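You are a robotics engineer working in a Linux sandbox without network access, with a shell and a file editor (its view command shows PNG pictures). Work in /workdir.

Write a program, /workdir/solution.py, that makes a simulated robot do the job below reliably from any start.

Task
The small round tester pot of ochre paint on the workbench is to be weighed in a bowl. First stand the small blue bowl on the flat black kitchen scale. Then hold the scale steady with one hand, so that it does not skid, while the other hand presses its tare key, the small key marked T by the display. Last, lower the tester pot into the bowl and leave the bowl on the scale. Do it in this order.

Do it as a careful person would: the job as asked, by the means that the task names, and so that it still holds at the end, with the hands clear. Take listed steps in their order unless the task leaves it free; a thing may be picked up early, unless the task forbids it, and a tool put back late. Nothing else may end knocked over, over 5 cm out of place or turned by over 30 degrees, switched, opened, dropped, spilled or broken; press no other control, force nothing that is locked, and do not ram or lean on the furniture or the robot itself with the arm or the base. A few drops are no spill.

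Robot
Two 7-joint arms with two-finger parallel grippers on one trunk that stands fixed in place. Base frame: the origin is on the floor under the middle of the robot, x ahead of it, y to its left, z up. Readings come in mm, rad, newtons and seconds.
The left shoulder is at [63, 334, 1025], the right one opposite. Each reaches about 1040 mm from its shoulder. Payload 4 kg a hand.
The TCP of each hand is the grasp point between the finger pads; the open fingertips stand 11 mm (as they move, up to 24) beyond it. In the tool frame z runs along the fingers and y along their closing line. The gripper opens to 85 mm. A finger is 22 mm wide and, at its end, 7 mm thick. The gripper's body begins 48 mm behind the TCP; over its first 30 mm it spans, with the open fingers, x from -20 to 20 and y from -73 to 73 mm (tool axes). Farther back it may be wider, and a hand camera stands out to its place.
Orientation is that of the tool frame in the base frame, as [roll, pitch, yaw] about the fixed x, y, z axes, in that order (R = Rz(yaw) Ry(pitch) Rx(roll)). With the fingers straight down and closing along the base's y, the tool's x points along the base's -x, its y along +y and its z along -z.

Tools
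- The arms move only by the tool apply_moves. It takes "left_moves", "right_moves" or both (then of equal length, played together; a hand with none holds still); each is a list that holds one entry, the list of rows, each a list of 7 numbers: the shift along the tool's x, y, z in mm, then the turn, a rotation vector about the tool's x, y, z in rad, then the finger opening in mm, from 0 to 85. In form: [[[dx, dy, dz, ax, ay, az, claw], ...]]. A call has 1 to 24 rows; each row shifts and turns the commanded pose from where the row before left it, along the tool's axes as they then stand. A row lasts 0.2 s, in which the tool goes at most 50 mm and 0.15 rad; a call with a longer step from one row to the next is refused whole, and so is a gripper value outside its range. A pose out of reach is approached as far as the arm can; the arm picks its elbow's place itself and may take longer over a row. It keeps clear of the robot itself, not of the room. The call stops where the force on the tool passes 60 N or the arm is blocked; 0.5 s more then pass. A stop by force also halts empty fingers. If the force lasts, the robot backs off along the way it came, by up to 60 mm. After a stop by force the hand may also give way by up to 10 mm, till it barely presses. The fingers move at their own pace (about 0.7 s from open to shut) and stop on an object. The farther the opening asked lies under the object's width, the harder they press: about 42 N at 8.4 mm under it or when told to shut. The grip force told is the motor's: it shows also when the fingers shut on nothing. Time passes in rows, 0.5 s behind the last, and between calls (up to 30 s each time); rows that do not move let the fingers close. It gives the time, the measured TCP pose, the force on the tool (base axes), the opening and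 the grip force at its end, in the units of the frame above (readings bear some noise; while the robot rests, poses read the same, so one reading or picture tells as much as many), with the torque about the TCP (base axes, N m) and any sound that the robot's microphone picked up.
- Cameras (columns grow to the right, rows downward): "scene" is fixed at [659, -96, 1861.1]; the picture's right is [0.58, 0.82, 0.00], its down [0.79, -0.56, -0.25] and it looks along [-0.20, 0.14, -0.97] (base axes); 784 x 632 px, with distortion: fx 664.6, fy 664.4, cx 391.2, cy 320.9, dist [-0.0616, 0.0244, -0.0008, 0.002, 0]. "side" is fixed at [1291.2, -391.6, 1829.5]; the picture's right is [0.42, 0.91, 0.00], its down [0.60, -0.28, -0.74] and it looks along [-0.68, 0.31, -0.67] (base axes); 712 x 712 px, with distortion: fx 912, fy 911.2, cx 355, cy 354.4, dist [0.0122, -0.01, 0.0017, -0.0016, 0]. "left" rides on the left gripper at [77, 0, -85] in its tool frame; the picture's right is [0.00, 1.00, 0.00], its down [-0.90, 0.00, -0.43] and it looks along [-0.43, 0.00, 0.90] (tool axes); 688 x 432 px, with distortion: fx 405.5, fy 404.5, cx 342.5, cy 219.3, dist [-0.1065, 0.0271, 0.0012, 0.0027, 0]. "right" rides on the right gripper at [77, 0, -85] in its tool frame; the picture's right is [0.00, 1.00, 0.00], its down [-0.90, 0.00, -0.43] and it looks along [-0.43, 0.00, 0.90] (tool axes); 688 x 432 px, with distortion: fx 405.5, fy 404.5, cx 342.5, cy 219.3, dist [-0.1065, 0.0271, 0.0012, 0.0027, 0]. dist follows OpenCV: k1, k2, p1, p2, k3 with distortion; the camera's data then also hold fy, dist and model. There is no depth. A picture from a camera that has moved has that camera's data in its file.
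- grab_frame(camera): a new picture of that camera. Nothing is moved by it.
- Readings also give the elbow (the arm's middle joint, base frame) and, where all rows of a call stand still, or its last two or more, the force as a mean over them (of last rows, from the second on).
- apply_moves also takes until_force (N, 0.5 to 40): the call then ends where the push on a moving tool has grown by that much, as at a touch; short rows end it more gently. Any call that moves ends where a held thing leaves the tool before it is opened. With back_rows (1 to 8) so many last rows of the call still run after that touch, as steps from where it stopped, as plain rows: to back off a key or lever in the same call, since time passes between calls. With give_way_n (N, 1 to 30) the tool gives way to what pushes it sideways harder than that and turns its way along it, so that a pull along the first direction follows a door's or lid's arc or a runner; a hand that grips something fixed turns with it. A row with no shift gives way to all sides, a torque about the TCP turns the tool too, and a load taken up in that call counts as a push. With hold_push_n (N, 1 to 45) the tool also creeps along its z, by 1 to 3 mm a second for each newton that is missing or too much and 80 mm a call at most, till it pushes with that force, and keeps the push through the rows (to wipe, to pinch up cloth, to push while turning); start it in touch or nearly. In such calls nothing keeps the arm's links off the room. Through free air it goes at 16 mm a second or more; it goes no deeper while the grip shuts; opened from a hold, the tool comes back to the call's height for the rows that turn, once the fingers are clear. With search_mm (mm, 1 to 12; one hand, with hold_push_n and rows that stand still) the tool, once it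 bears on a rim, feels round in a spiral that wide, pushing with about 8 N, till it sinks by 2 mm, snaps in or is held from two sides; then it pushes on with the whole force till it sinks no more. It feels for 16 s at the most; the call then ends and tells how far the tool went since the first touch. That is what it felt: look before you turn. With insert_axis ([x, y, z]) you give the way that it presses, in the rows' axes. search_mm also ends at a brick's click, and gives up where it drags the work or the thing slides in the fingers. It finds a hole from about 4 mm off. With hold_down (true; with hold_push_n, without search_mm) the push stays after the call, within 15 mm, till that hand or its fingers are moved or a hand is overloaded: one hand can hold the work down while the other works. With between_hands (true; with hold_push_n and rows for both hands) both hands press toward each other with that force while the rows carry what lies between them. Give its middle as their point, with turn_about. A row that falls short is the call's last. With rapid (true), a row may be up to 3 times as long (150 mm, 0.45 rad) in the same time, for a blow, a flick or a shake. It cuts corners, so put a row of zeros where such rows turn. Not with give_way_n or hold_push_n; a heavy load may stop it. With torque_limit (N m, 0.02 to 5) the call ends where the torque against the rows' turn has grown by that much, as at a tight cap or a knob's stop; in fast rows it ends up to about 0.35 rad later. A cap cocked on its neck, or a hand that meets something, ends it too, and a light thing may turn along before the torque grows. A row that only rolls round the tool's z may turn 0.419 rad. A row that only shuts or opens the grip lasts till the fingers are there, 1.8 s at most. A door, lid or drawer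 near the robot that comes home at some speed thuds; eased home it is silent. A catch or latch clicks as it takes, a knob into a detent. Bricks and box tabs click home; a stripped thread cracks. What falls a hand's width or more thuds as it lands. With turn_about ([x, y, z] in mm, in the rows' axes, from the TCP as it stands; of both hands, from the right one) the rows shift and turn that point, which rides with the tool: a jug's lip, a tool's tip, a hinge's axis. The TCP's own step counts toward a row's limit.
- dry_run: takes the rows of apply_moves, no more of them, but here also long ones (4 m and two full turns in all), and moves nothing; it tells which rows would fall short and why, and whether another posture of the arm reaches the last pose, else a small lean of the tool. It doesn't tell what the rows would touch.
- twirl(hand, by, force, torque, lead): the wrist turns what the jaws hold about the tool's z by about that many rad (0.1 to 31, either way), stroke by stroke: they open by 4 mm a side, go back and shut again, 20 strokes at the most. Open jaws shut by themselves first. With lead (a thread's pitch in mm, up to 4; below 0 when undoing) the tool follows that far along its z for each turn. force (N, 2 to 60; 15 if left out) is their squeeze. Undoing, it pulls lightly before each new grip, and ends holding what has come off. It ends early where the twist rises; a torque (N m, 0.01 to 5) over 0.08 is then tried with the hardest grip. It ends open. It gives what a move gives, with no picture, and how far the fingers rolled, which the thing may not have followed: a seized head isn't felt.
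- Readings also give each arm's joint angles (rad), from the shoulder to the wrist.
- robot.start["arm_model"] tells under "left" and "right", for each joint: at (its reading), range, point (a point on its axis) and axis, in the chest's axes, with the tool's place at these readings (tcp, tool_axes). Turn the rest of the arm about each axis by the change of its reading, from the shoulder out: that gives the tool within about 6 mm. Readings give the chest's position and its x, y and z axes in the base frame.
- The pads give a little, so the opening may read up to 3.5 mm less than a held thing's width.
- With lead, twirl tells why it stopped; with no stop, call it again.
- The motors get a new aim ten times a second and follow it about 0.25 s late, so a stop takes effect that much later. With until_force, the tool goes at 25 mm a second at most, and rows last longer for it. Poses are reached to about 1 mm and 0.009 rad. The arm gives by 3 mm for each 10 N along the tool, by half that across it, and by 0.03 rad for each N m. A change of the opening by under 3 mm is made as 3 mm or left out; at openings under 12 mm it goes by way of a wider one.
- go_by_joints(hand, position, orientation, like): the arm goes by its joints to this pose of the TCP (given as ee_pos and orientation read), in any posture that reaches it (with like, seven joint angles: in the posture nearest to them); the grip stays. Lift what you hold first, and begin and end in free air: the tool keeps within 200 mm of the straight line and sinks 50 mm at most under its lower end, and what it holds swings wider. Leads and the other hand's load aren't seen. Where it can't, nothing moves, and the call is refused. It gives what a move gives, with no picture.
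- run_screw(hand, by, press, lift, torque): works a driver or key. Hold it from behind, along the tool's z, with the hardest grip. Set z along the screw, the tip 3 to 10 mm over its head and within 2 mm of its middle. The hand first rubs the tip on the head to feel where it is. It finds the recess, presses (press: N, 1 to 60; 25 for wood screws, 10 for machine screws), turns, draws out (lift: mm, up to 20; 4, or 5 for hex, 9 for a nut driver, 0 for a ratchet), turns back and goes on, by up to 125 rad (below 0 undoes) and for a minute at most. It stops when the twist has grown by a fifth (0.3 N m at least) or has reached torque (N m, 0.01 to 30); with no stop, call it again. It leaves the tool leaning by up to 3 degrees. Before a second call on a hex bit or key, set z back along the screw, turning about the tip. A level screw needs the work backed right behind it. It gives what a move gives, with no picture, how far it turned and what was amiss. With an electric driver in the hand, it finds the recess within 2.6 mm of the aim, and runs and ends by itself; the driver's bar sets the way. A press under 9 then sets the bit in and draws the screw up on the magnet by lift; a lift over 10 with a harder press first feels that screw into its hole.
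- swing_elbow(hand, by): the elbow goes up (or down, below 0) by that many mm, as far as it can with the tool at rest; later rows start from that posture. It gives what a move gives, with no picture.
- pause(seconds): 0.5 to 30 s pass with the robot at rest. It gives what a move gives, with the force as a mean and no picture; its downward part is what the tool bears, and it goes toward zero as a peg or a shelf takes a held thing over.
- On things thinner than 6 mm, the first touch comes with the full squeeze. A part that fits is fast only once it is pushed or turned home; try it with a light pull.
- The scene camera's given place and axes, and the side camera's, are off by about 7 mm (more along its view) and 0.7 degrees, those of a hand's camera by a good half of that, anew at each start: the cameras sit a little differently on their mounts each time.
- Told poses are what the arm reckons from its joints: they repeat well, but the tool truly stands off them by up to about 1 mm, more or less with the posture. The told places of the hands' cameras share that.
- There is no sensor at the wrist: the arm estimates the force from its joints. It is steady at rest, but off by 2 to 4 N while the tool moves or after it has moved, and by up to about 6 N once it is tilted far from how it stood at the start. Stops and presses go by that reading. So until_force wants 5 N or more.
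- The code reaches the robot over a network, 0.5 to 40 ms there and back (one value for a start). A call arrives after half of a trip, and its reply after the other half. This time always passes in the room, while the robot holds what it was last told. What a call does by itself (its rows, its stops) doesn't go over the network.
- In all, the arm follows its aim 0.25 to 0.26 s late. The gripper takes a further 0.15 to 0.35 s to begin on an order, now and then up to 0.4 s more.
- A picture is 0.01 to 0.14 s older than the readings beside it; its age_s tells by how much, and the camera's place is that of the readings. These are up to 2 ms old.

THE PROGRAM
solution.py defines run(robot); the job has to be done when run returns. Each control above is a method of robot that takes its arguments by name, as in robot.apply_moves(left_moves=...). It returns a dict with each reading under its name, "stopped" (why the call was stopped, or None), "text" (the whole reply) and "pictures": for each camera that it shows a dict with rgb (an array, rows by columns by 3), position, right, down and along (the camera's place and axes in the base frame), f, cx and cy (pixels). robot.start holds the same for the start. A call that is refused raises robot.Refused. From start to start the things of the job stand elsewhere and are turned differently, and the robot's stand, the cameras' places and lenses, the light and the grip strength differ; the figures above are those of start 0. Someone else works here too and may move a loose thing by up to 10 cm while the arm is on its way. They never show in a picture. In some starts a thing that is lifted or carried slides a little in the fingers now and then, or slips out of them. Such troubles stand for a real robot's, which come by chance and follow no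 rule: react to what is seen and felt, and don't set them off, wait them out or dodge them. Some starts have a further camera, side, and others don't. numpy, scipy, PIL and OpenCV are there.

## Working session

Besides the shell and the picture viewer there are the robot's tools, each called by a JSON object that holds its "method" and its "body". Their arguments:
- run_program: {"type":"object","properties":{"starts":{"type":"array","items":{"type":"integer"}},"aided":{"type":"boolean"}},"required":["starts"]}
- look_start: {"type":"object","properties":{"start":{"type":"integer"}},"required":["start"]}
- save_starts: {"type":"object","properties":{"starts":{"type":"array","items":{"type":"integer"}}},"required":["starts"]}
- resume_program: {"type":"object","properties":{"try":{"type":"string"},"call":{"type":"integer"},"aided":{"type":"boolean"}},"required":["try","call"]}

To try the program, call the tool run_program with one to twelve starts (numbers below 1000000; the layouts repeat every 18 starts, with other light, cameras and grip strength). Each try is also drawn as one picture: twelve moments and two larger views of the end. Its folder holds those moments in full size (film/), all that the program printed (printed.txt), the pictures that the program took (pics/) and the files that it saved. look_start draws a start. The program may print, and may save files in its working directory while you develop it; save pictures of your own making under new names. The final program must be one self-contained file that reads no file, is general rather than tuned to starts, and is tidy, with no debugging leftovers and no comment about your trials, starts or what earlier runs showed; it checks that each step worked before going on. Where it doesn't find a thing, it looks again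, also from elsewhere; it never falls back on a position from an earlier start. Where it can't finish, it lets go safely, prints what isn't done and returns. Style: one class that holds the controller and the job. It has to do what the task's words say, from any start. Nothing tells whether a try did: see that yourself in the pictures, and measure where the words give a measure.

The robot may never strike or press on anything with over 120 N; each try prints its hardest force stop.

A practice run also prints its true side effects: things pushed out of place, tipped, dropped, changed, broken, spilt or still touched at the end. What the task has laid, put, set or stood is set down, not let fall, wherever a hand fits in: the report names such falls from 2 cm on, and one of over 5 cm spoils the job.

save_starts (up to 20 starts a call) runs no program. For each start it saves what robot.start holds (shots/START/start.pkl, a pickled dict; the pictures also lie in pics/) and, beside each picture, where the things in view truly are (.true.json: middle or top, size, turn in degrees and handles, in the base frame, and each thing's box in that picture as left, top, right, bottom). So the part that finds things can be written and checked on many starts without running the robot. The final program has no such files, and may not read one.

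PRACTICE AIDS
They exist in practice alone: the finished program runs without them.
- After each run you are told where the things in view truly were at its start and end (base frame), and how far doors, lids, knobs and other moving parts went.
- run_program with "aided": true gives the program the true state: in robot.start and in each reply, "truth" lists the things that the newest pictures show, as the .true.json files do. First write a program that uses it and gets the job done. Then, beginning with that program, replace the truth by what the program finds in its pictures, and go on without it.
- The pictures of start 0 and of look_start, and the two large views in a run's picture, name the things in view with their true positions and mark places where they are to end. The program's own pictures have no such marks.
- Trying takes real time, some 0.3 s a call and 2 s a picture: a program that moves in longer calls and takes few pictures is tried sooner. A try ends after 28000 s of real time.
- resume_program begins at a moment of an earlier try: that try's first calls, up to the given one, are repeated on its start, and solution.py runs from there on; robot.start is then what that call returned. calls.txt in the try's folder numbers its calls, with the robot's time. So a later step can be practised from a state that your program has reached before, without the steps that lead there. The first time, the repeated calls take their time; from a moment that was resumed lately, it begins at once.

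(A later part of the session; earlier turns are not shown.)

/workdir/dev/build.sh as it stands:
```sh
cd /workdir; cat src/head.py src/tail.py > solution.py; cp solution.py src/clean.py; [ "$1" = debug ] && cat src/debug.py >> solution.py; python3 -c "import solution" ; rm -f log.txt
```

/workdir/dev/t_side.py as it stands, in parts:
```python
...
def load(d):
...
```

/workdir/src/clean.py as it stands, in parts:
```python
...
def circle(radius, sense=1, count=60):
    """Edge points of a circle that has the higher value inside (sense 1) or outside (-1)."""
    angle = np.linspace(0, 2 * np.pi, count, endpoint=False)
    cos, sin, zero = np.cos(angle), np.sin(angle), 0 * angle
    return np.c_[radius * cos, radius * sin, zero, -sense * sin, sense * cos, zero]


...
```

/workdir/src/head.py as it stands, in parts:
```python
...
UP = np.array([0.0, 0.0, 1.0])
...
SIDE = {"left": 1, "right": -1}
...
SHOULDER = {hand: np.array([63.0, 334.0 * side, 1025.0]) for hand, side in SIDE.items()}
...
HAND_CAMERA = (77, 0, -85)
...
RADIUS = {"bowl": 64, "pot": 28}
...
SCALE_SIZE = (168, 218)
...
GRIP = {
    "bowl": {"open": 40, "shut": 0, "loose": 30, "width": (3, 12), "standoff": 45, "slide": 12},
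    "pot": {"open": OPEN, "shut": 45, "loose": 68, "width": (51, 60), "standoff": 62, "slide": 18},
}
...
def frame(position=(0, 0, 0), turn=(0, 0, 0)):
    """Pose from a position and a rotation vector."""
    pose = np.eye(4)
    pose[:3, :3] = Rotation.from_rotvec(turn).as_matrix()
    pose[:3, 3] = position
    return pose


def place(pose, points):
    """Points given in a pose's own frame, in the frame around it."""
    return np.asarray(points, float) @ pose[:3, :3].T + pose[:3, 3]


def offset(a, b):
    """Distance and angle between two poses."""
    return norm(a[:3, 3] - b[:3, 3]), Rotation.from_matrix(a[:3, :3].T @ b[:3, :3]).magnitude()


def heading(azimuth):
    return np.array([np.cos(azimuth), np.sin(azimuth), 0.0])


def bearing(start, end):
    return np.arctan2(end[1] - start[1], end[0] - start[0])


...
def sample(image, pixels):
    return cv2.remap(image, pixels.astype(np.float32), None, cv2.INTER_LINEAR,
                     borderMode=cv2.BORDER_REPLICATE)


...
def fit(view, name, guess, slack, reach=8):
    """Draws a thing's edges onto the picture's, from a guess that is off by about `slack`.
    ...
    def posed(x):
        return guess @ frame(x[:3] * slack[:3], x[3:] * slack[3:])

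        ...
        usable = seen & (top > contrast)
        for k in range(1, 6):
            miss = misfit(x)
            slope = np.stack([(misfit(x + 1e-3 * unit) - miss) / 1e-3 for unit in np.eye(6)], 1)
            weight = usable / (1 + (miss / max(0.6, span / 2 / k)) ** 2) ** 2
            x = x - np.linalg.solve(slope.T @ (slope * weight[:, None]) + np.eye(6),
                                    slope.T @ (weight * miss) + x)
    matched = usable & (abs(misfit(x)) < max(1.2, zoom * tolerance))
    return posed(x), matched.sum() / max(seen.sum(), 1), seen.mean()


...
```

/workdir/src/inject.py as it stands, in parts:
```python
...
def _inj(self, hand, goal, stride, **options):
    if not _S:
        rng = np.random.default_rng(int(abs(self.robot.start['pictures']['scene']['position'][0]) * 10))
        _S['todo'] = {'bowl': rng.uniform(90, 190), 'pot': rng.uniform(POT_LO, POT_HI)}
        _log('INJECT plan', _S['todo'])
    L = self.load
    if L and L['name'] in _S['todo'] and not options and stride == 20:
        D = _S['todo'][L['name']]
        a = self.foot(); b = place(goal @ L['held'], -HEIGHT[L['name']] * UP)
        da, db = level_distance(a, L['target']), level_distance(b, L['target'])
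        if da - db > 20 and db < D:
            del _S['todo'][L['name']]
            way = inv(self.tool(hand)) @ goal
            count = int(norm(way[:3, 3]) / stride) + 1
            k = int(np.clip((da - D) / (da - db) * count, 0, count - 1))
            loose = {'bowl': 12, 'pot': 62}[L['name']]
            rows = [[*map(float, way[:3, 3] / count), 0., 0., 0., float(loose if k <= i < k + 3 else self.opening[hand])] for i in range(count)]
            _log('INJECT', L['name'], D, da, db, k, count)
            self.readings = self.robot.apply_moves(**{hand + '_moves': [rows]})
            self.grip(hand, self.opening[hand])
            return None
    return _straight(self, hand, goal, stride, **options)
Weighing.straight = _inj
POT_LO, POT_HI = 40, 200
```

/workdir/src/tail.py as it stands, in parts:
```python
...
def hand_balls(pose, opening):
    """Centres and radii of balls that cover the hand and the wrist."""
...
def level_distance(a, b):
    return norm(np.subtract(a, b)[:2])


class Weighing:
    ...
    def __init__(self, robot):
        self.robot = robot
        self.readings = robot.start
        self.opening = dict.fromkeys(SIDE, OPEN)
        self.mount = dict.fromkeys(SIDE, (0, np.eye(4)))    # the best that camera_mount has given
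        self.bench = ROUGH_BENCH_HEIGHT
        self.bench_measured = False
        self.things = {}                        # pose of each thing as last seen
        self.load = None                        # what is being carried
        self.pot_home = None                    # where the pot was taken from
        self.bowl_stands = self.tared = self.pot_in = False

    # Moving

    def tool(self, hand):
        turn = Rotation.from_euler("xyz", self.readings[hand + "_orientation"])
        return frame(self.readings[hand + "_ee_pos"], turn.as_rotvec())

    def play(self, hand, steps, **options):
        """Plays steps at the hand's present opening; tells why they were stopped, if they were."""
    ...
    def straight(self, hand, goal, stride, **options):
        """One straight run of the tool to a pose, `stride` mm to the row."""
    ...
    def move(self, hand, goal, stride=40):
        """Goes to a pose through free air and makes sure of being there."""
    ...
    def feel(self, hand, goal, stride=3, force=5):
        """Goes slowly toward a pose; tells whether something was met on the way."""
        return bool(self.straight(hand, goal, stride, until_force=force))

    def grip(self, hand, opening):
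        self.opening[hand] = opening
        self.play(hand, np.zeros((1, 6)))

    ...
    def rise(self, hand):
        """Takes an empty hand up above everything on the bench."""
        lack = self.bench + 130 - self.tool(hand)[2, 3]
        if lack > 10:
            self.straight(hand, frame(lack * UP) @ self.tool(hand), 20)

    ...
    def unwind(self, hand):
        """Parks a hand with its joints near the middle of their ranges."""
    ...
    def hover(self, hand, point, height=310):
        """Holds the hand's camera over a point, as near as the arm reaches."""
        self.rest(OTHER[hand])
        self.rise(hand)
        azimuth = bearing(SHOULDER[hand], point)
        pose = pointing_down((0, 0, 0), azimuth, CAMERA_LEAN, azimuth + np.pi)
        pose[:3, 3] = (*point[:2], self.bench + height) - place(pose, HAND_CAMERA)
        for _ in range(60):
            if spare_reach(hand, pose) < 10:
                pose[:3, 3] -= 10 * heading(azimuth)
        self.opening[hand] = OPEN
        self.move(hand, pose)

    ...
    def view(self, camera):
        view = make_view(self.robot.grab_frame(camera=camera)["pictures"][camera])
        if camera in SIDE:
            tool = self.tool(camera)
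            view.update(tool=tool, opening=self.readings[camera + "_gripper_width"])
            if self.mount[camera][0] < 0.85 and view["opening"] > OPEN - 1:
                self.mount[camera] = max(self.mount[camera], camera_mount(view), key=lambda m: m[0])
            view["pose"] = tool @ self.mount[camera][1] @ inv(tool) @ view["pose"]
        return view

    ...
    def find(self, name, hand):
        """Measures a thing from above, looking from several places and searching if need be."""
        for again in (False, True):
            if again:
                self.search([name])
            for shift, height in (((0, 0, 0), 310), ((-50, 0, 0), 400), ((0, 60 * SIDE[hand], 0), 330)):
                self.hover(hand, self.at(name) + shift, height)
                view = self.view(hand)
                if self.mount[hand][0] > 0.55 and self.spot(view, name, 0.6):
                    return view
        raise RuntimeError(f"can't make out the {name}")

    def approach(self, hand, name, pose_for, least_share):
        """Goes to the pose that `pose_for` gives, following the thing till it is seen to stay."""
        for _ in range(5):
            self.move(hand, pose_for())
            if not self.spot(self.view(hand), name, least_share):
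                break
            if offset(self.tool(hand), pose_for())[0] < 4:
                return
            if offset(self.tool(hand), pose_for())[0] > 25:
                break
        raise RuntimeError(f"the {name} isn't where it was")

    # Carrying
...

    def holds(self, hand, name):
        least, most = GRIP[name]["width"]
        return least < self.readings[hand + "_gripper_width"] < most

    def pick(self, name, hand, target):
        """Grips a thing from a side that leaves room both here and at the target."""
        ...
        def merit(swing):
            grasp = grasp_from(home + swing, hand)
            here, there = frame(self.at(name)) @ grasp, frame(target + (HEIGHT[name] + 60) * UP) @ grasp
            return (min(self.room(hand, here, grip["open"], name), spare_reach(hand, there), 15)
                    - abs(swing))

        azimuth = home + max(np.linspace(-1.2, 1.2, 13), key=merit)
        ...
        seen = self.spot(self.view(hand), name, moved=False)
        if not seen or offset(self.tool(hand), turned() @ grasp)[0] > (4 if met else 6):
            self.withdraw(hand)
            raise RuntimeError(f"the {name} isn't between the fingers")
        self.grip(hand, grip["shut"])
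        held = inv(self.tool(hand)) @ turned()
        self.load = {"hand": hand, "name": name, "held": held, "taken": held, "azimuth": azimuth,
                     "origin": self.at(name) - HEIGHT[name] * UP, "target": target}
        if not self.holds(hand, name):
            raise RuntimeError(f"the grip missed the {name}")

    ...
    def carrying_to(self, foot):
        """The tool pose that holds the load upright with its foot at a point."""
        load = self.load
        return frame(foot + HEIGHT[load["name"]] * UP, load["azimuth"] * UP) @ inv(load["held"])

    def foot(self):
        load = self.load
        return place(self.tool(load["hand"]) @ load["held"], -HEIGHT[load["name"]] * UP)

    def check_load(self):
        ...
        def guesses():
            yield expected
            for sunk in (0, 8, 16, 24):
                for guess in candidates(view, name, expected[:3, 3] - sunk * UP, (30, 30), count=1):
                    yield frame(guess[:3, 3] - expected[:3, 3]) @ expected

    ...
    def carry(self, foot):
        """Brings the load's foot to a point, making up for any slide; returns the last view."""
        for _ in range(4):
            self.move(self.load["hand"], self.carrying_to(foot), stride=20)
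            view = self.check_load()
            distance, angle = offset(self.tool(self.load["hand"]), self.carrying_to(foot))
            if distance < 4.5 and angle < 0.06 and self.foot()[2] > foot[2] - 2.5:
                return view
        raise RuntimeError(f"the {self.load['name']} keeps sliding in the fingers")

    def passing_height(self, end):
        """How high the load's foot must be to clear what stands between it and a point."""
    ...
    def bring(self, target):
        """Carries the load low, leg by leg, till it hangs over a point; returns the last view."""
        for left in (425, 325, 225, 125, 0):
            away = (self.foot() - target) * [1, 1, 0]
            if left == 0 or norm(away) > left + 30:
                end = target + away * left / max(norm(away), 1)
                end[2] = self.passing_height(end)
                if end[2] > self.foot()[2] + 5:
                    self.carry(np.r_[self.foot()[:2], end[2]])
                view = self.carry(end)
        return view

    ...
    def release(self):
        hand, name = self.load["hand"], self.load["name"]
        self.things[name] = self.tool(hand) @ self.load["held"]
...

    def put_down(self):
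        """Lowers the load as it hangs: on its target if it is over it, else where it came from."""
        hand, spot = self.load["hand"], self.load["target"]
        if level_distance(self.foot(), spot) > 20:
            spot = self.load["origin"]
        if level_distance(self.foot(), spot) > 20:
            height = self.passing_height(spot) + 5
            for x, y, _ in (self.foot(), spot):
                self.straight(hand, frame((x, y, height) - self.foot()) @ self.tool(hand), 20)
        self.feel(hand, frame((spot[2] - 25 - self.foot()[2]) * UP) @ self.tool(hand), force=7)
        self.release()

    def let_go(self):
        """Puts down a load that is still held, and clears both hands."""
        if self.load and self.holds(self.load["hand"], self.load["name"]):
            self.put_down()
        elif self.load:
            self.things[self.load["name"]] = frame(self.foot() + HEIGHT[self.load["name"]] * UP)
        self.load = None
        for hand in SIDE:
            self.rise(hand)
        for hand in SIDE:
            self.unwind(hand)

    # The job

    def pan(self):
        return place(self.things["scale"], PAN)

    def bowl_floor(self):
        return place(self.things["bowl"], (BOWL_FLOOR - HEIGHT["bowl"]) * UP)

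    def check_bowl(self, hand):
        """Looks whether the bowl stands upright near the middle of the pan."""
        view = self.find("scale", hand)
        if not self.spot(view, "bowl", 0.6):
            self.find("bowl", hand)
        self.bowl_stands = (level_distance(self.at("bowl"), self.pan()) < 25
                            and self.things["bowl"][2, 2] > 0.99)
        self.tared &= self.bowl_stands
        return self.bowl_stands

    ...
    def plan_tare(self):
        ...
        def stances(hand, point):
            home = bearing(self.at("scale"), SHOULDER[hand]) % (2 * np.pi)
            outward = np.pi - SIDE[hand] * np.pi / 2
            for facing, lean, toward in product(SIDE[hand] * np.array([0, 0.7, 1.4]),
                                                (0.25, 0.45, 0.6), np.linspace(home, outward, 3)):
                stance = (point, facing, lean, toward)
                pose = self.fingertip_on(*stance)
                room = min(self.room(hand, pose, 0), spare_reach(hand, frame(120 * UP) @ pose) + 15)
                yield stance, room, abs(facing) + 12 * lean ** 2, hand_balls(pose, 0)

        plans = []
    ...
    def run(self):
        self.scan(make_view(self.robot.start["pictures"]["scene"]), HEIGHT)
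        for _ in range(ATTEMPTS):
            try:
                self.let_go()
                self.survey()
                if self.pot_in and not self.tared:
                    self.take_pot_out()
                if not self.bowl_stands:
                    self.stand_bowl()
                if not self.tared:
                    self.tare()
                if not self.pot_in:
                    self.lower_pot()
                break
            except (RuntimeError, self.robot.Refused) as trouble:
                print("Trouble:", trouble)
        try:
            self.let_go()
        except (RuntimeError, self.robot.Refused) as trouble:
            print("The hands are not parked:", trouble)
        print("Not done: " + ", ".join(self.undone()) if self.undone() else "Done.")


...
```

View /tmp/m.png

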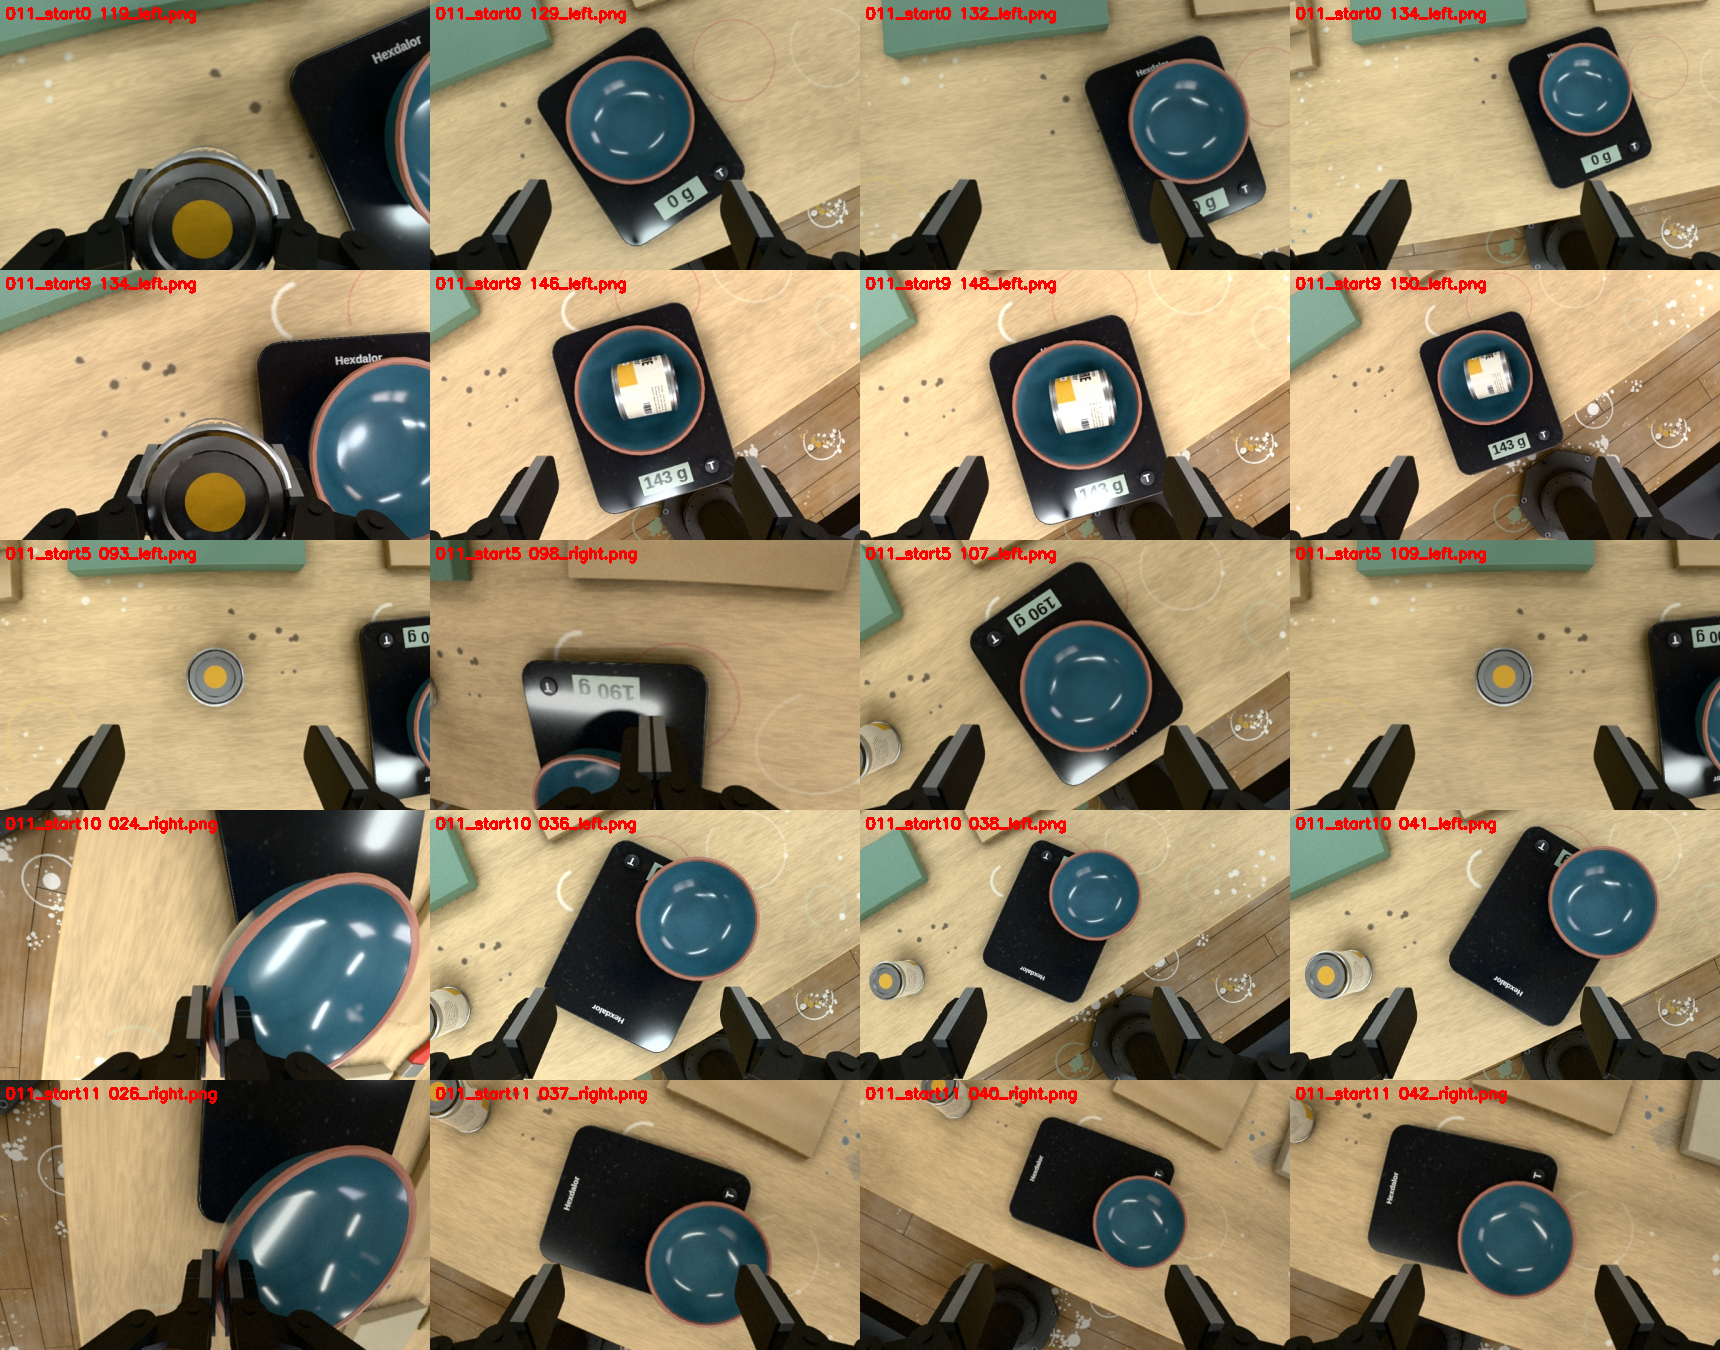

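```bash
cd /workdir; python3 - <<'E'
p='/workdir/src/tail.py'; s=open(p).read()
def rep(a,b):
    global s
    assert s.count(a)==1,(s.count(a),a)
    s=s.replace(a,b)
rep('''        self.bowl_stands = self.tared = self.pot_in = False

''','''        self.bowl_stands = self.tared = self.pot_in = False
        self.troubles = []
        self.random = np.random.default_rng(0)

    def whim(self, size):
        """Zero, or a random amount once a trouble has come twice, so that the next attempt differs."""
        return self.random.uniform(-size, size) * (len(set(self.troubles)) < len(self.troubles))

''')
rep('''        pose[:3, 3] = (*point[:2], self.bench + height) - place(pose, HAND_CAMERA)
''','''        eye = (point[0] + self.whim(30), point[1] + self.whim(30), self.bench + height)
        pose[:3, 3] = eye - place(pose, HAND_CAMERA)
''')
rep('''self.spot(view, name, 0.6):
                    return view''','''self.spot(view, name, 0.45):
                    return view''')
rep('''    def approach(self, hand, name, pose_for, least_share):
        """Goes to the pose that `pose_for` gives, following the thing till it is seen to stay."""
        for _ in range(5):
            self.move(hand, pose_for())
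            if not self.spot(self.view(hand), name, least_share):
                break
            if offset(self.tool(hand), pose_for())[0] < 4:
                return
            if offset(self.tool(hand), pose_for())[0] > 25:
                break
        raise RuntimeError(f"the {name} isn't where it was")
''','''    def look_from(self, hand, pose, name, least_share):
        """Whether a thing can be made out from a pose, or else from farther back."""
        back = heading(bearing(pose[:3, 3], SHOULDER[hand])) + UP
        for distance in (0, 35, 70):
            self.move(hand, frame(distance * back) @ pose)
            if self.spot(self.view(hand), name, least_share):
                return True
        return False

    def approach(self, hand, name, pose_for, least_share):
        """Goes to the pose that `pose_for` gives, following the thing till it is seen to stay."""
        for _ in range(4):
            pose = pose_for()
            if not self.look_from(hand, pose, name, least_share) or offset(pose, pose_for())[0] > 25:
                break
            if offset(pose, pose_for())[0] < 4:
                if offset(self.tool(hand), pose)[0] > 10:
                    self.move(hand, pose_for())
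                return
        raise RuntimeError(f"the {name} isn't where it was")
''')
rep('''    def holds(self, hand, name):
        least, most = GRIP[name]["width"]
        return least < self.readings[hand + "_gripper_width"] < most

''','''    def width(self, hand):
        return self.readings[hand + "_gripper_width"]

    def holds(self, hand):
        """Whether anything keeps the fingers from shutting as far as they were told."""
        return self.width(hand) > self.opening[hand] + 1.5

''')
rep('''opening=self.readings[camera + "_gripper_width"])''','''opening=self.width(camera))''')
rep('''                    - abs(swing))
''','''                    - abs(swing) + self.whim(0.5))
''')
rep('''        if not self.holds(hand, name):
            raise RuntimeError(f"the grip missed''','''        if not grip["width"][0] < self.width(hand) < grip["width"][1]:
            raise RuntimeError(f"the grip missed''')
rep('''        if not self.holds(hand, name):
            raise RuntimeError(f"the {name} slipped''','''        if not self.holds(hand):
            raise RuntimeError(f"the {name} slipped''')
rep("for sunk in (0, 8, 16, 24):","for sunk in range(0, 48, 8):")
rep("self.carrying_to(foot), stride=20)","self.carrying_to(foot), stride=30)")
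rep("for left in (425, 325, 225, 125, 0):","for left in (475, 325, 175, 0):")
a=s.index('    def put_down(self):'); b=s.index('    # The job')
s=s[:a]+'''    def put_down(self):
        """Lowers the load as it hangs: onto its target if over it, else at the nearest free place."""
        hand, name = self.load["hand"], self.load["name"]
        if level_distance(self.foot(), self.load["target"]) > 20:
            for spot in np.linspace(self.foot(), self.load["origin"], 20):
                beside = abs(place(inv(self.things["scale"]), spot)[:2]) - np.divide(SCALE_SIZE, 2)
                if norm(beside.clip(0)) > RADIUS[name]:
                    break
            if level_distance(self.foot(), spot) > 10:
                height = self.passing_height(spot)
                for x, y, _ in (self.foot(), spot):
                    self.straight(hand, frame((x, y, height) - self.foot()) @ self.tool(hand), 30)
        self.feel(hand, frame((self.bench - 15 - self.foot()[2]) * UP) @ self.tool(hand), force=7)

    def let_go(self):
        """Puts down whatever is still held, and clears both hands."""
        if self.load:
            if self.holds(self.load["hand"]):
                self.put_down()
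            self.release()
        for hand in SIDE:
            self.rise(hand)
        for hand in SIDE:
            self.unwind(hand)

'''+s[b:]
rep('''        view = self.find("scale", hand)
        if not self.spot(view, "bowl", 0.6):
            self.find("bowl", hand)
''','''        if not self.spot(self.find("bowl", hand), "scale", 0.6):
            self.find("scale", hand)
''')
rep('''                yield stance, room, abs(facing) + 12 * lean ** 2, hand_balls(pose, 0)
''','''                yield stance, room, abs(facing) + 12 * lean ** 2 + self.whim(2), hand_balls(pose, 0)
''')
rep('''                print("Trouble:", trouble)
''','''                print("Trouble:", trouble)
                self.troubles.append(str(trouble))
''')
open(p,'w').write(s)
p='/workdir/src/head.py'; s=open(p).read()
rep('''    return posed(x), matched.sum()''','''    if name == "scale":                 # glare on the black top hides an edge
        light, warm = (sample(image, (pixels - 3 * normal)[None])[0] for image in view["channels"])
        seen &= matched | (light < 0.3) | (warm > 0.15 * light)
    return posed(x), matched.sum()''')
open(p,'w').write(s)
E
sh dev/build.sh debug
cat > dev/t_glare.py <<'E'
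import sys; sys.path.insert(0,'dev')
from t_side import *
import importlib.util
sp=importlib.util.spec_from_file_location('old','dev/head_v1.py'); old=importlib.util.module_from_spec(sp); sp.loader.exec_module(old)
R=[];W=[]
rng=np.random.default_rng(0)
for d in sorted(glob.glob('runs/00[89]_*')+glob.glob('runs/011_*')):
    for k,(v,P) in enumerate(load(d)):
        if k>45 or 'tool' not in v or 'scale' not in P: continue
        sl=(10,10,.3,0,0,.05)
        _,m0,s0=old.fit(v,'scale',P['scale'],sl)
        if s0<.1: continue
        p,m,s=fit(v,'scale',P['scale'],sl)
        R.append((m0,m,s0,s))
        if m<.8 or m0<.78: print(v['file'],'%.2f %.2f | %.2f %.2f'%(m0,s0,m,s),'err %.1f'%offset(p,P['scale'])[0])
        g=P['scale']@frame(rng.uniform(20,80)*heading(rng.integers(4)*np.pi/2))
        p,m,s=fit(v,'scale',g,sl); _,m0,s0=old.fit(v,'scale',g,sl)
        if offset(p,P['scale'])[0]>8: W.append((m0,m,s0,s))
R=np.array(R);W=np.array(W)
print(len(R),np.percentile(R[:,0],[0,1,5,50]),np.percentile(R[:,1],[0,1,5,50]))
for lo,hi in((.1,.25),(.25,.4),(.4,2)):
    w=W[(W[:,3]>lo)&(W[:,3]<=hi)]; print(lo,len(w),'false accept old',(w[:,0]>.75).sum(),'new',(w[:,1]>.75).sum(),w[:,1].max())
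E
python3 dev/t_glare.py
```

```text
runs/008_start3/pics/030_left.png 0.57 0.29 | 0.59 0.28 err 0.4
runs/008_start3/pics/070_left.png 0.66 0.34 | 0.79 0.28 err 1.0
runs/008_start3/pics/109_left.png 0.62 0.34 | 0.63 0.33 err 0.6
runs/008_start3/pics/149_left.png 0.67 0.33 | 0.82 0.27 err 1.3
runs/008_start4/pics/011_right.png 0.72 0.71 | 0.73 0.70 err 0.5
runs/008_start4/pics/065_right.png 0.74 0.78 | 0.74 0.78 err 2.5
runs/008_start4/pics/073_right.png 0.74 0.80 | 0.74 0.80 err 2.4
runs/008_start4/pics/103_right.png 0.72 0.79 | 0.72 0.79 err 2.3
runs/008_start4/pics/140_right.png 0.76 0.81 | 0.78 0.79 err 3.1
runs/008_start4/pics/176_right.png 0.74 0.81 | 0.77 0.78 err 2.4
runs/008_start7/pics/041_left.png 0.59 0.39 | 0.67 0.34 err 3.0
runs/008_start8/pics/130_left.png 0.76 0.29 | 0.82 0.27 err 1.2
runs/008_start8/pics/135_right.png 0.68 0.41 | 0.87 0.32 err 2.9
runs/008_start8/pics/172_right.png 0.69 0.41 | 0.87 0.33 err 2.9
runs/009_start10/pics/021_right.png 0.75 0.17 | 1.00 0.13 err 1.3
runs/009_start12/pics/012_right.png 0.73 0.31 | 0.89 0.26 err 0.1
runs/009_start12/pics/066_left.png 0.69 0.19 | 0.69 0.19 err 2.7
runs/009_start12/pics/095_left.png 0.73 0.19 | 0.73 0.19 err 3.2
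runs/009_start12/pics/105_left.png 0.79 0.17 | 0.79 0.17 err 2.5
runs/009_start13/pics/013_right.png 0.77 0.34 | 0.92 0.28 err 2.2
runs/009_start13/pics/033_right.png 0.75 0.29 | 0.88 0.24 err 1.1
runs/009_start14/pics/070_left.png 0.80 0.39 | 0.80 0.39 err 3.6
runs/009_start14/pics/076_left.png 0.77 0.22 | 0.89 0.19 err 4.6
runs/009_start3/pics/040_left.png 0.69 0.28 | 0.71 0.27 err 0.5
runs/009_start3/pics/070_left.png 0.78 0.35 | 0.93 0.29 err 0.5
runs/009_start4/pics/011_right.png 0.72 0.71 | 0.73 0.70 err 0.9
runs/009_start7/pics/080_left.png 0.74 0.16 | 0.89 0.14 err 2.9
runs/009_start8/pics/073_left.png 0.45 0.14 | 0.47 0.14 err 0.4
runs/009_start8/pics/076_left.png 0.62 0.15 | 0.62 0.15 err 1.0
runs/011_start0/pics/033_right.png 0.67 0.15 | 0.67 0.15 err 1.0
runs/011_start0/pics/113_left.png 0.78 0.23 | 0.78 0.23 err 3.0
runs/011_start0/pics/116_left.png 0.71 0.17 | 0.71 0.17 err 4.3
runs/011_start0/pics/141_left.png 0.66 0.21 | 0.66 0.21 err 5.4
runs/011_start0/pics/164_right.png 0.77 0.19 | 0.87 0.16 err 1.0
runs/011_start10/pics/011_right.png 0.77 0.56 | 0.82 0.52 err 6.0
runs/011_start10/pics/021_right.png 0.71 0.17 | 0.94 0.13 err 2.5
runs/011_start11/pics/074_right.png 0.64 0.40 | 0.72 0.36 err 2.8
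runs/011_start11/pics/112_left.png 0.75 0.23 | 0.75 0.23 err 2.1
runs/011_start11/pics/118_right.png 0.73 0.40 | 0.79 0.37 err 1.8
runs/011_start2/pics/049_right.png 0.77 0.82 | 0.78 0.81 err 3.3
runs/011_start2/pics/139_right.png 0.75 0.17 | 0.78 0.16 err 1.3
runs/011_start2/pics/147_right.png 0.74 0.22 | 0.74 0.22 err 1.4
runs/011_start3/pics/039_left.png 0.68 0.29 | 0.68 0.29 err 0.4
runs/011_start3/pics/075_left.png 0.75 0.34 | 0.88 0.29 err 1.3
runs/011_start3/pics/132_left.png 0.65 0.33 | 0.65 0.33 err 0.5
runs/011_start5/pics/026_right.png 0.54 0.37 | 0.56 0.36 err 5.1
runs/011_start5/pics/035_right.png 0.69 0.39 | 0.73 0.37 err 4.6
runs/011_start5/pics/071_right.png 0.67 0.47 | 0.67 0.47 err 3.5
runs/011_start5/pics/073_right.png 0.54 0.40 | 0.54 0.40 err 0.8
runs/011_start5/pics/098_right.png 0.71 0.62 | 0.89 0.50 err 2.5
runs/011_start5/pics/116_right.png 0.72 0.61 | 0.90 0.49 err 2.6
runs/011_start5/pics/133_right.png 0.72 0.61 | 0.90 0.49 err 2.5
runs/011_start5/pics/149_right.png 0.71 0.61 | 0.88 0.49 err 2.5
runs/011_start5/pics/166_right.png 0.70 0.61 | 0.87 0.49 err 2.5
runs/011_start5/pics/183_right.png 0.69 0.61 | 0.86 0.49 err 3.0
794 [0.45 0.65 0.75 1.  ] [0.47 0.67 0.82 1.  ]
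0.1 175 false accept old 40 new 43 1.0
0.25 120 false accept old 5 new 6 0.8888888888888888
0.4 427 false accept old 0 new 0 0.7333333333333333
```

```bash
cd /workdir; cat > dev/t_miss.py <<'E'
import sys; sys.path.insert(0,'dev')
from t_side import *
import clean,inspect
src=inspect.getsource(clean.fit).replace('return posed(x), matched.sum()','view["dbg"]=(pixels,seen,matched)\n    return posed(x), matched.sum()')
exec(src,clean.__dict__)
ims=[]
for f in sys.argv[1:]:
    d,n=f.split(':')
    for v,P in load('runs/'+d):
        if v['file'].split('/')[-1].startswith(n):
            p,m,s=clean.fit(v,'scale',P['scale'],(10,10,.3,0,0,.05)); im=cv2.imread(v['file'])
            for q,a,b in zip(*v['dbg']): cv2.circle(im,tuple(int(c) for c in q),2,(0,255,0) if b else (0,0,255) if a else (255,128,0),-1)
            cv2.putText(im,'%s %.2f %.2f'%(f,m,s),(5,18),0,.6,(0,0,255),2); ims.append(cv2.resize(im,(560,352),interpolation=cv2.INTER_AREA)); break
while len(ims)%3: ims.append(ims[0]*0)
cv2.imwrite('/tmp/m.png',np.vstack([np.hstack(ims[i:i+3]) for i in range(0,len(ims),3)]))
E
python3 dev/t_miss.py 008_start4:011 008_start4:065 011_start5:073 011_start11:074 011_start2:049 011_start3:039 011_start5:026 008_start7:041 011_start5:071
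```

```text
(no output)
```

View /tmp/m.png

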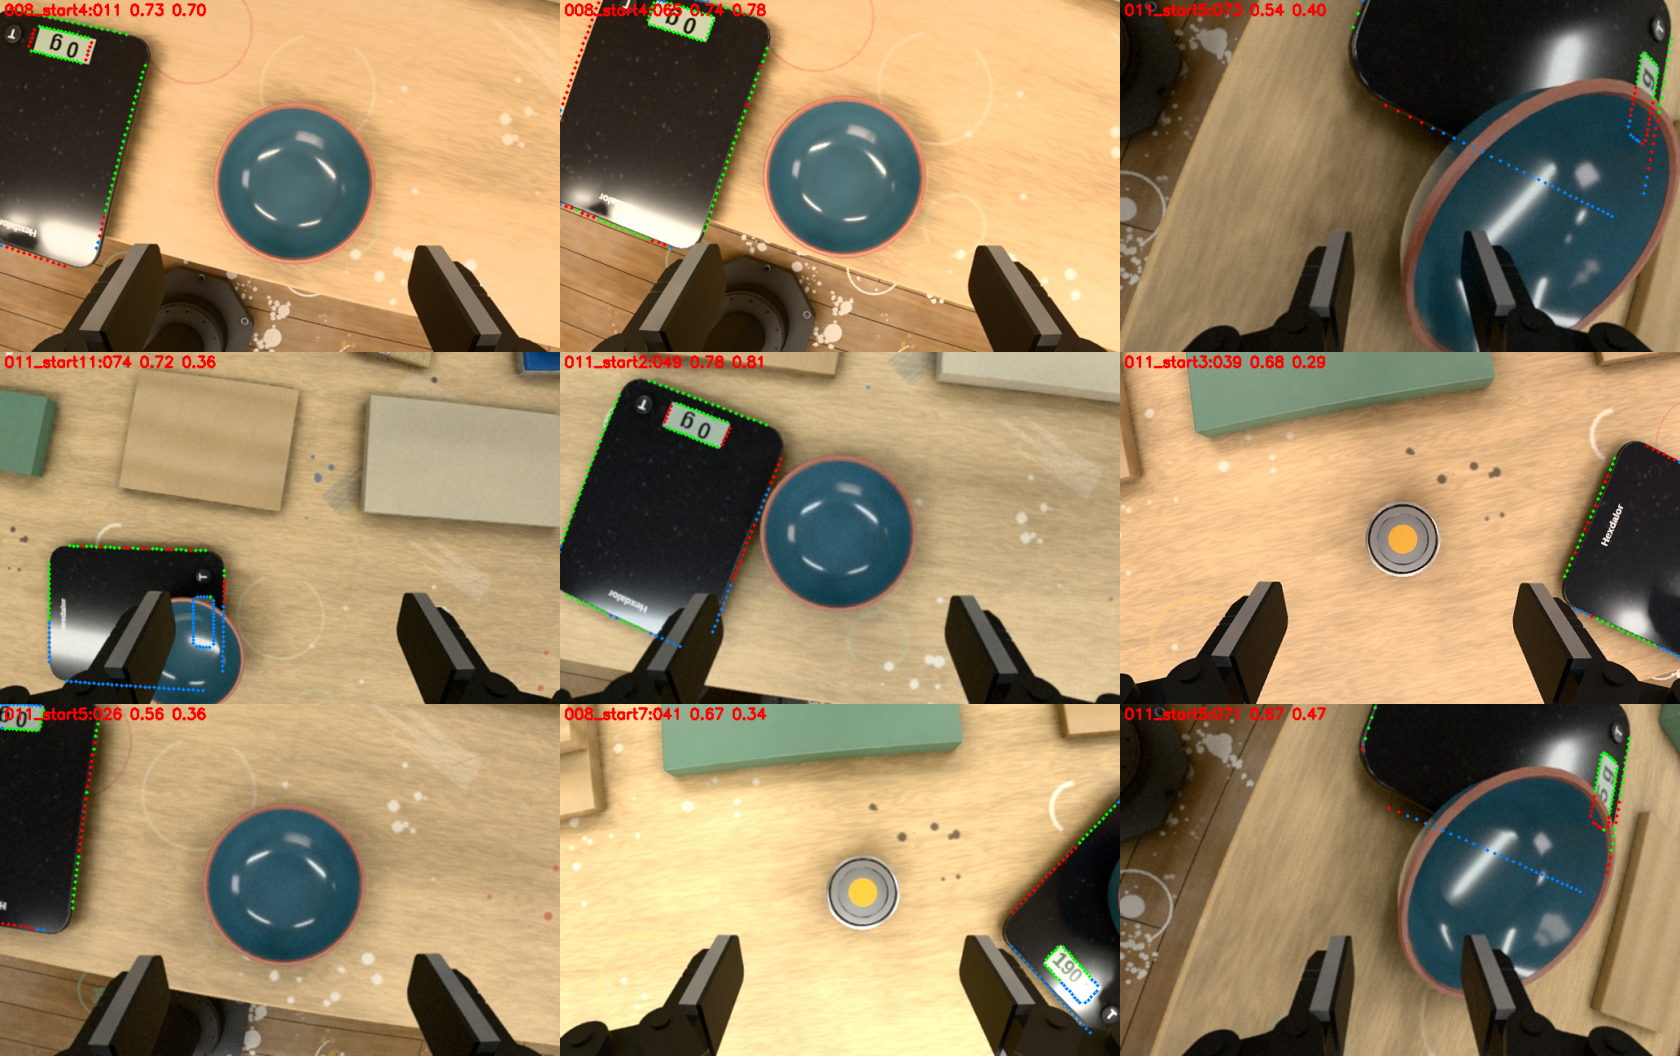

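```bash
cd /workdir; sed -i 's/stride == 20/stride == 30/; s/POT_LO, POT_HI = 40, 200/POT_LO, POT_HI = 110, 260/' src/inject.py; sed -i "s/_S\['todo'\] and not options/_S['todo'] and not options and not _S.get('off')/" src/inject.py; sh dev/build.sh debug; cat src/inject.py >> solution.py
```

```text
(no output)
```

{"method": "run_program", "body": {"starts": [0,5,10,11,6,13,15,16], "aided": true}}

```text
start 0: the program ran to its end; ended at 174 s after 125 calls; force stops 0; side effects: none; picture: runs/012_start0/film.png
truly, at the start (base frame, mm): small bowl middle [501.0, -308.0, 902.0], turned -179.0 degrees; kitchen scale pan top [609.0, 110.0, 898.0], turned -80.0 degrees; kitchen scale middle [591.0, 107.0, 889.0], turned -80.0 degrees; kitchen scale tare button middle [516.0, 38.0, 899.0], slid to -0.0 (shut 0.0, open 2.0); tester pot middle [620.0, 280.0, 907.0], turned 90.0 degrees; tin lid middle [620.0, 280.0, 937.0], turned 90.0 degrees
truly, at the end (base frame, mm): small bowl middle [611.0, 112.0, 920.0], turned 167.0 degrees; kitchen scale pan top [609.0, 111.0, 898.0], turned -80.0 degrees; kitchen scale middle [591.0, 108.0, 889.0], turned -80.0 degrees; kitchen scale tare button middle [516.0, 38.0, 899.0], slid to -0.0 (shut 0.0, open 2.0); tester pot middle [610.0, 112.0, 930.0], turned 101.0 degrees; tin lid middle [610.0, 112.0, 960.0], turned 101.0 degrees
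truly, parts that move: kitchen scale tare button slides from 0 (shut) to 2 (open) mm: -0 at the start, -0 to 2 on the way, -0 at the end; heat gun switch slides from 0 (shut) to 14 (open) mm: 0 at the start, 0 to 0 on the way, 0 at the end
Trouble: the bowl slipped out of the fingers
Trouble: the pot slipped out of the fingers
Done.

start 5: the program ran to its end; ended at 602 s after 424 calls; force stops 0; side effects: none; picture: runs/012_start5/film.png
truly, at the start (base frame, mm): small bowl middle [517.0, -338.0, 902.0], turned -114.0 degrees; kitchen scale pan top [544.0, 17.0, 898.0], turned 92.0 degrees; kitchen scale middle [562.0, 18.0, 889.0], turned 92.0 degrees; kitchen scale tare button middle [646.0, 76.0, 899.0], slid to -0.0 (shut 0.0, open 2.0); tester pot middle [620.0, 280.0, 907.0], turned 90.0 degrees; tin lid middle [620.0, 280.0, 937.0], turned 90.0 degrees
truly, at the end (base frame, mm): small bowl middle [544.0, 10.0, 920.0], turned -168.0 degrees; kitchen scale pan top [544.0, 17.0, 898.0], turned 92.0 degrees; kitchen scale middle [562.0, 18.0, 889.0], turned 92.0 degrees; kitchen scale tare button middle [646.0, 76.0, 899.0], slid to -0.0 (shut 0.0, open 2.0); tester pot middle [544.0, 15.0, 930.0], turned 161.0 degrees
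truly, parts that move: kitchen scale tare button slides from 0 (shut) to 2 (open) mm: -0 at the start, -0 to 2 on the way, -0 at the end; heat gun switch slides from 0 (shut) to 14 (open) mm: 0 at the start, 0 to 0 on the way, 0 at the end; batten frame left screw turns from 0 (shut) to 1440 (open) degrees: -0 at the start, -0 to -0 on the way, -0 at the end; batten frame right screw turns from 0 (shut) to 1440 (open) degrees: -0 at the start, -0 to -0 on the way, -0 at the end; batten frame right screw shank slides from 0 (shut) to 12 (open) mm: 0 at the start, 0 to 0 on the way, 0 at the end; batten frame left screw shank slides from 0 (shut) to 12 (open) mm: 0 at the start, 0 to 0 on the way, 0 at the end
Trouble: the bowl slipped out of the fingers
Trouble: the pot slipped out of the fingers
Trouble: can't find the pot
Trouble: can't find the pot
Trouble: can't find the pot
Trouble: can't find the pot
Trouble: can't find the pot
Trouble: can't find the pot
Trouble: can't find the pot
Trouble: can't find the pot
Not done: lowering the pot into the bowl

start 10: the program ran to its end; ended at 587 s after 415 calls; force stops 0; side effects: tester was dropped, not set down; tester pot was let fall 6 cm into its place; picture: runs/012_start10/film.png
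truly, at the start (base frame, mm): small bowl middle [603.0, -280.0, 902.0], turned -8.0 degrees; kitchen scale pan top [604.0, 33.0, 898.0], turned 34.0 degrees; kitchen scale middle [614.0, 18.0, 889.0], turned 34.0 degrees; kitchen scale tare button middle [708.0, -23.0, 899.0], slid to -0.0 (shut 0.0, open 2.0); tester pot middle [670.0, 280.0, 907.0], turned 90.0 degrees; tin lid middle [670.0, 280.0, 937.0], turned 90.0 degrees
truly, at the end (base frame, mm): small bowl middle [605.0, 33.0, 920.0], turned -31.0 degrees; kitchen scale pan top [604.0, 33.0, 898.0], turned 34.0 degrees; kitchen scale middle [614.0, 18.0, 889.0], turned 34.0 degrees; kitchen scale tare button middle [708.0, -23.0, 899.0], slid to -0.0 (shut 0.0, open 2.0); tester pot middle [659.0, 157.0, 907.0], turned 124.0 degrees
truly, parts that move: kitchen scale tare button slides from 0 (shut) to 2 (open) mm: -0 at the start, -0 to 2 on the way, -0 at the end; batten frame left screw turns from 0 (shut) to 1440 (open) degrees: -0 at the start, -0 to -0 on the way, -0 at the end; batten frame left screw shank slides from 0 (shut) to 12 (open) mm: 0 at the start, 0 to 0 on the way, 0 at the end; batten frame right screw turns from 0 (shut) to 1440 (open) degrees: -0 at the start, -0 to -0 on the way, -0 at the end; batten frame right screw shank slides from 0 (shut) to 12 (open) mm: 0 at the start, 0 to 0 on the way, 0 at the end
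Trouble: the bowl slipped out of the fingers
Trouble: the pot slipped out of the fingers
Trouble: can't find the pot
Trouble: can't find the pot
Trouble: can't find the pot
Trouble: can't find the pot
Trouble: can't find the pot
Trouble: can't find the pot
Trouble: can't find the pot
Trouble: can't find the pot
Not done: lowering the pot into the bowl

start 11: the program ran to its end; ended at 195 s after 136 calls; force stops 0; side effects: none; picture: runs/012_start11/film.png
truly, at the start (base frame, mm): small bowl middle [573.0, -428.0, 902.0], turned 51.0 degrees; kitchen scale pan top [631.0, -69.0, 898.0], turned 5.0 degrees; kitchen scale middle [633.0, -87.0, 889.0], turned 5.0 degrees; kitchen scale tare button middle [696.0, -167.0, 899.0], slid to -0.0 (shut 0.0, open 2.0); tester pot middle [670.0, 180.0, 907.0], turned 90.0 degrees; tin lid middle [670.0, 180.0, 937.0], turned 90.0 degrees
truly, at the end (base frame, mm): small bowl middle [633.0, -69.0, 920.0], turned 49.0 degrees; kitchen scale pan top [631.0, -69.0, 898.0], turned 5.0 degrees; kitchen scale middle [633.0, -87.0, 889.0], turned 5.0 degrees; kitchen scale tare button middle [696.0, -167.0, 899.0], slid to -0.0 (shut 0.0, open 2.0); tester pot middle [633.0, -69.0, 930.0], turned 85.0 degrees
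truly, parts that move: kitchen scale tare button slides from 0 (shut) to 2 (open) mm: -0 at the start, -0 to 2 on the way, -0 at the end
Trouble: the bowl slipped out of the fingers
Trouble: the pot slipped out of the fingers
Done.

start 6: the program ran to its end; ended at 188 s after 130 calls; force stops 0; side effects: none; picture: runs/012_start6/film.png
truly, at the start (base frame, mm): small bowl middle [489.0, -297.0, 902.0], turned 131.0 degrees; kitchen scale pan top [494.0, 14.0, 898.0], turned 2.0 degrees; kitchen scale middle [495.0, -4.0, 889.0], turned 2.0 degrees; kitchen scale tare button middle [553.0, -88.0, 899.0], slid to -0.0 (shut 0.0, open 2.0); tester pot middle [620.0, 180.0, 907.0], turned 90.0 degrees; tin lid middle [620.0, 180.0, 937.0], turned 90.0 degrees
truly, at the end (base frame, mm): small bowl middle [495.0, 15.0, 920.0], turned 99.0 degrees; kitchen scale pan top [494.0, 14.0, 898.0], turned 2.0 degrees; kitchen scale middle [495.0, -4.0, 889.0], turned 2.0 degrees; kitchen scale tare button middle [553.0, -88.0, 899.0], slid to -0.0 (shut 0.0, open 2.0); tester pot middle [496.0, 16.0, 930.0], turned 82.0 degrees
truly, parts that move: kitchen scale tare button slides from 0 (shut) to 2 (open) mm: -0 at the start, -0 to 2 on the way, -0 at the end; batten frame left screw turns from 0 (shut) to 1440 (open) degrees: -0 at the start, -0 to -0 on the way, -0 at the end; heat gun switch slides from 0 (shut) to 14 (open) mm: 0 at the start, 0 to 0 on the way, 0 at the end
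Trouble: the bowl slipped out of the fingers
Trouble: the pot slipped out of the fingers
Done.

start 13: the program ran to its end; ended at 213 s after 150 calls; force stops 0; side effects: none; picture: runs/012_start13/film.png
truly, at the start (base frame, mm): small bowl middle [548.0, -259.0, 902.0], turned -80.0 degrees; kitchen scale pan top [515.0, -4.0, 898.0], turned 179.0 degrees; kitchen scale middle [515.0, 14.0, 889.0], turned 179.0 degrees; kitchen scale tare button middle [461.0, 101.0, 899.0], slid to -0.0 (shut 0.0, open 2.0); tester pot middle [620.0, 180.0, 907.0], turned 90.0 degrees; tin lid middle [620.0, 180.0, 937.0], turned 90.0 degrees
truly, at the end (base frame, mm): small bowl middle [516.0, -3.0, 920.0], turned -79.0 degrees; kitchen scale pan top [515.0, -3.0, 898.0], turned 179.0 degrees; kitchen scale middle [515.0, 15.0, 889.0], turned 179.0 degrees; kitchen scale tare button middle [461.0, 102.0, 899.0], slid to -0.0 (shut 0.0, open 2.0); tester pot middle [516.0, -2.0, 930.0], turned 83.0 degrees
truly, parts that move: kitchen scale tare button slides from 0 (shut) to 2 (open) mm: -0 at the start, -0 to 1.7 on the way, -0 at the end; batten frame left screw turns from 0 (shut) to 1440 (open) degrees: -0 at the start, -0 to -0 on the way, -0 at the end; batten frame left screw shank slides from 0 (shut) to 12 (open) mm: 0 at the start, 0 to 0 on the way, 0 at the end
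Trouble: the bowl slipped out of the fingers
Trouble: the bowl has shifted too far in the fingers
Trouble: the pot slipped out of the fingers
Done.

start 15: the program ran to its end; ended at 221 s after 146 calls; force stops 0; side effects: none; picture: runs/012_start15/film.png
truly, at the start (base frame, mm): small bowl middle [565.0, -483.0, 902.0], turned -156.0 degrees; kitchen scale pan top [545.0, -39.0, 898.0], turned 120.0 degrees; kitchen scale middle [561.0, -30.0, 889.0], turned 120.0 degrees; kitchen scale tare button middle [608.0, 61.0, 899.0], slid to -0.0 (shut 0.0, open 2.0); tester pot middle [620.0, 180.0, 907.0], turned 90.0 degrees; tin lid middle [620.0, 180.0, 937.0], turned 90.0 degrees
truly, at the end (base frame, mm): small bowl middle [546.0, -39.0, 920.0], turned -157.0 degrees; kitchen scale pan top [545.0, -39.0, 898.0], turned 120.0 degrees; kitchen scale middle [561.0, -30.0, 889.0], turned 120.0 degrees; kitchen scale tare button middle [608.0, 61.0, 899.0], slid to -0.0 (shut 0.0, open 2.0); tester pot middle [546.0, -39.0, 930.0], turned 101.0 degrees
truly, parts that move: kitchen scale tare button slides from 0 (shut) to 2 (open) mm: -0 at the start, -0 to 2 on the way, -0 at the end; heat gun switch slides from 0 (shut) to 14 (open) mm: 0 at the start, 0 to 0 on the way, 0 at the end
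Trouble: the bowl isn't where it was
Trouble: the bowl slipped out of the fingers
Trouble: the pot slipped out of the fingers
Done.

start 16: the program ran to its end; ended at 195 s after 131 calls; force stops 0; side effects: none; picture: runs/012_start16/film.png
truly, at the start (base frame, mm): small bowl middle [633.0, -372.0, 902.0], turned 73.0 degrees; kitchen scale pan top [562.0, -13.0, 898.0], turned 111.0 degrees; kitchen scale middle [579.0, -7.0, 889.0], turned 111.0 degrees; kitchen scale tare button middle [639.0, 75.0, 899.0], slid to -0.0 (shut 0.0, open 2.0); tester pot middle [620.0, 230.0, 907.0], turned 90.0 degrees; tin lid middle [620.0, 230.0, 937.0], turned 90.0 degrees; painted skirting piece middle [800.0, 250.0, 891.0], turned 86.0 degrees
truly, at the end (base frame, mm): small bowl middle [562.0, -14.0, 920.0], turned 40.0 degrees; kitchen scale pan top [562.0, -13.0, 898.0], turned 111.0 degrees; kitchen scale middle [579.0, -7.0, 889.0], turned 111.0 degrees; kitchen scale tare button middle [639.0, 75.0, 899.0], slid to -0.0 (shut 0.0, open 2.0); tester pot middle [563.0, -12.0, 930.0], turned 74.0 degrees
truly, parts that move: kitchen scale tare button slides from 0 (shut) to 2 (open) mm: -0 at the start, -0 to 2 on the way, -0 at the end; batten frame left screw turns from 0 (shut) to 1440 (open) degrees: -0 at the start, -0 to -0 on the way, -0 at the end; heat gun switch slides from 0 (shut) to 14 (open) mm: 0 at the start, 0 to 0 on the way, 0 at the end; paint sprayer trigger slides from 0 (shut) to 8 (open) mm: -0 at the start, -0 to -0 on the way, -0 at the end
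Trouble: the bowl slipped out of the fingers
Trouble: the pot slipped out of the fingers
Done.
```

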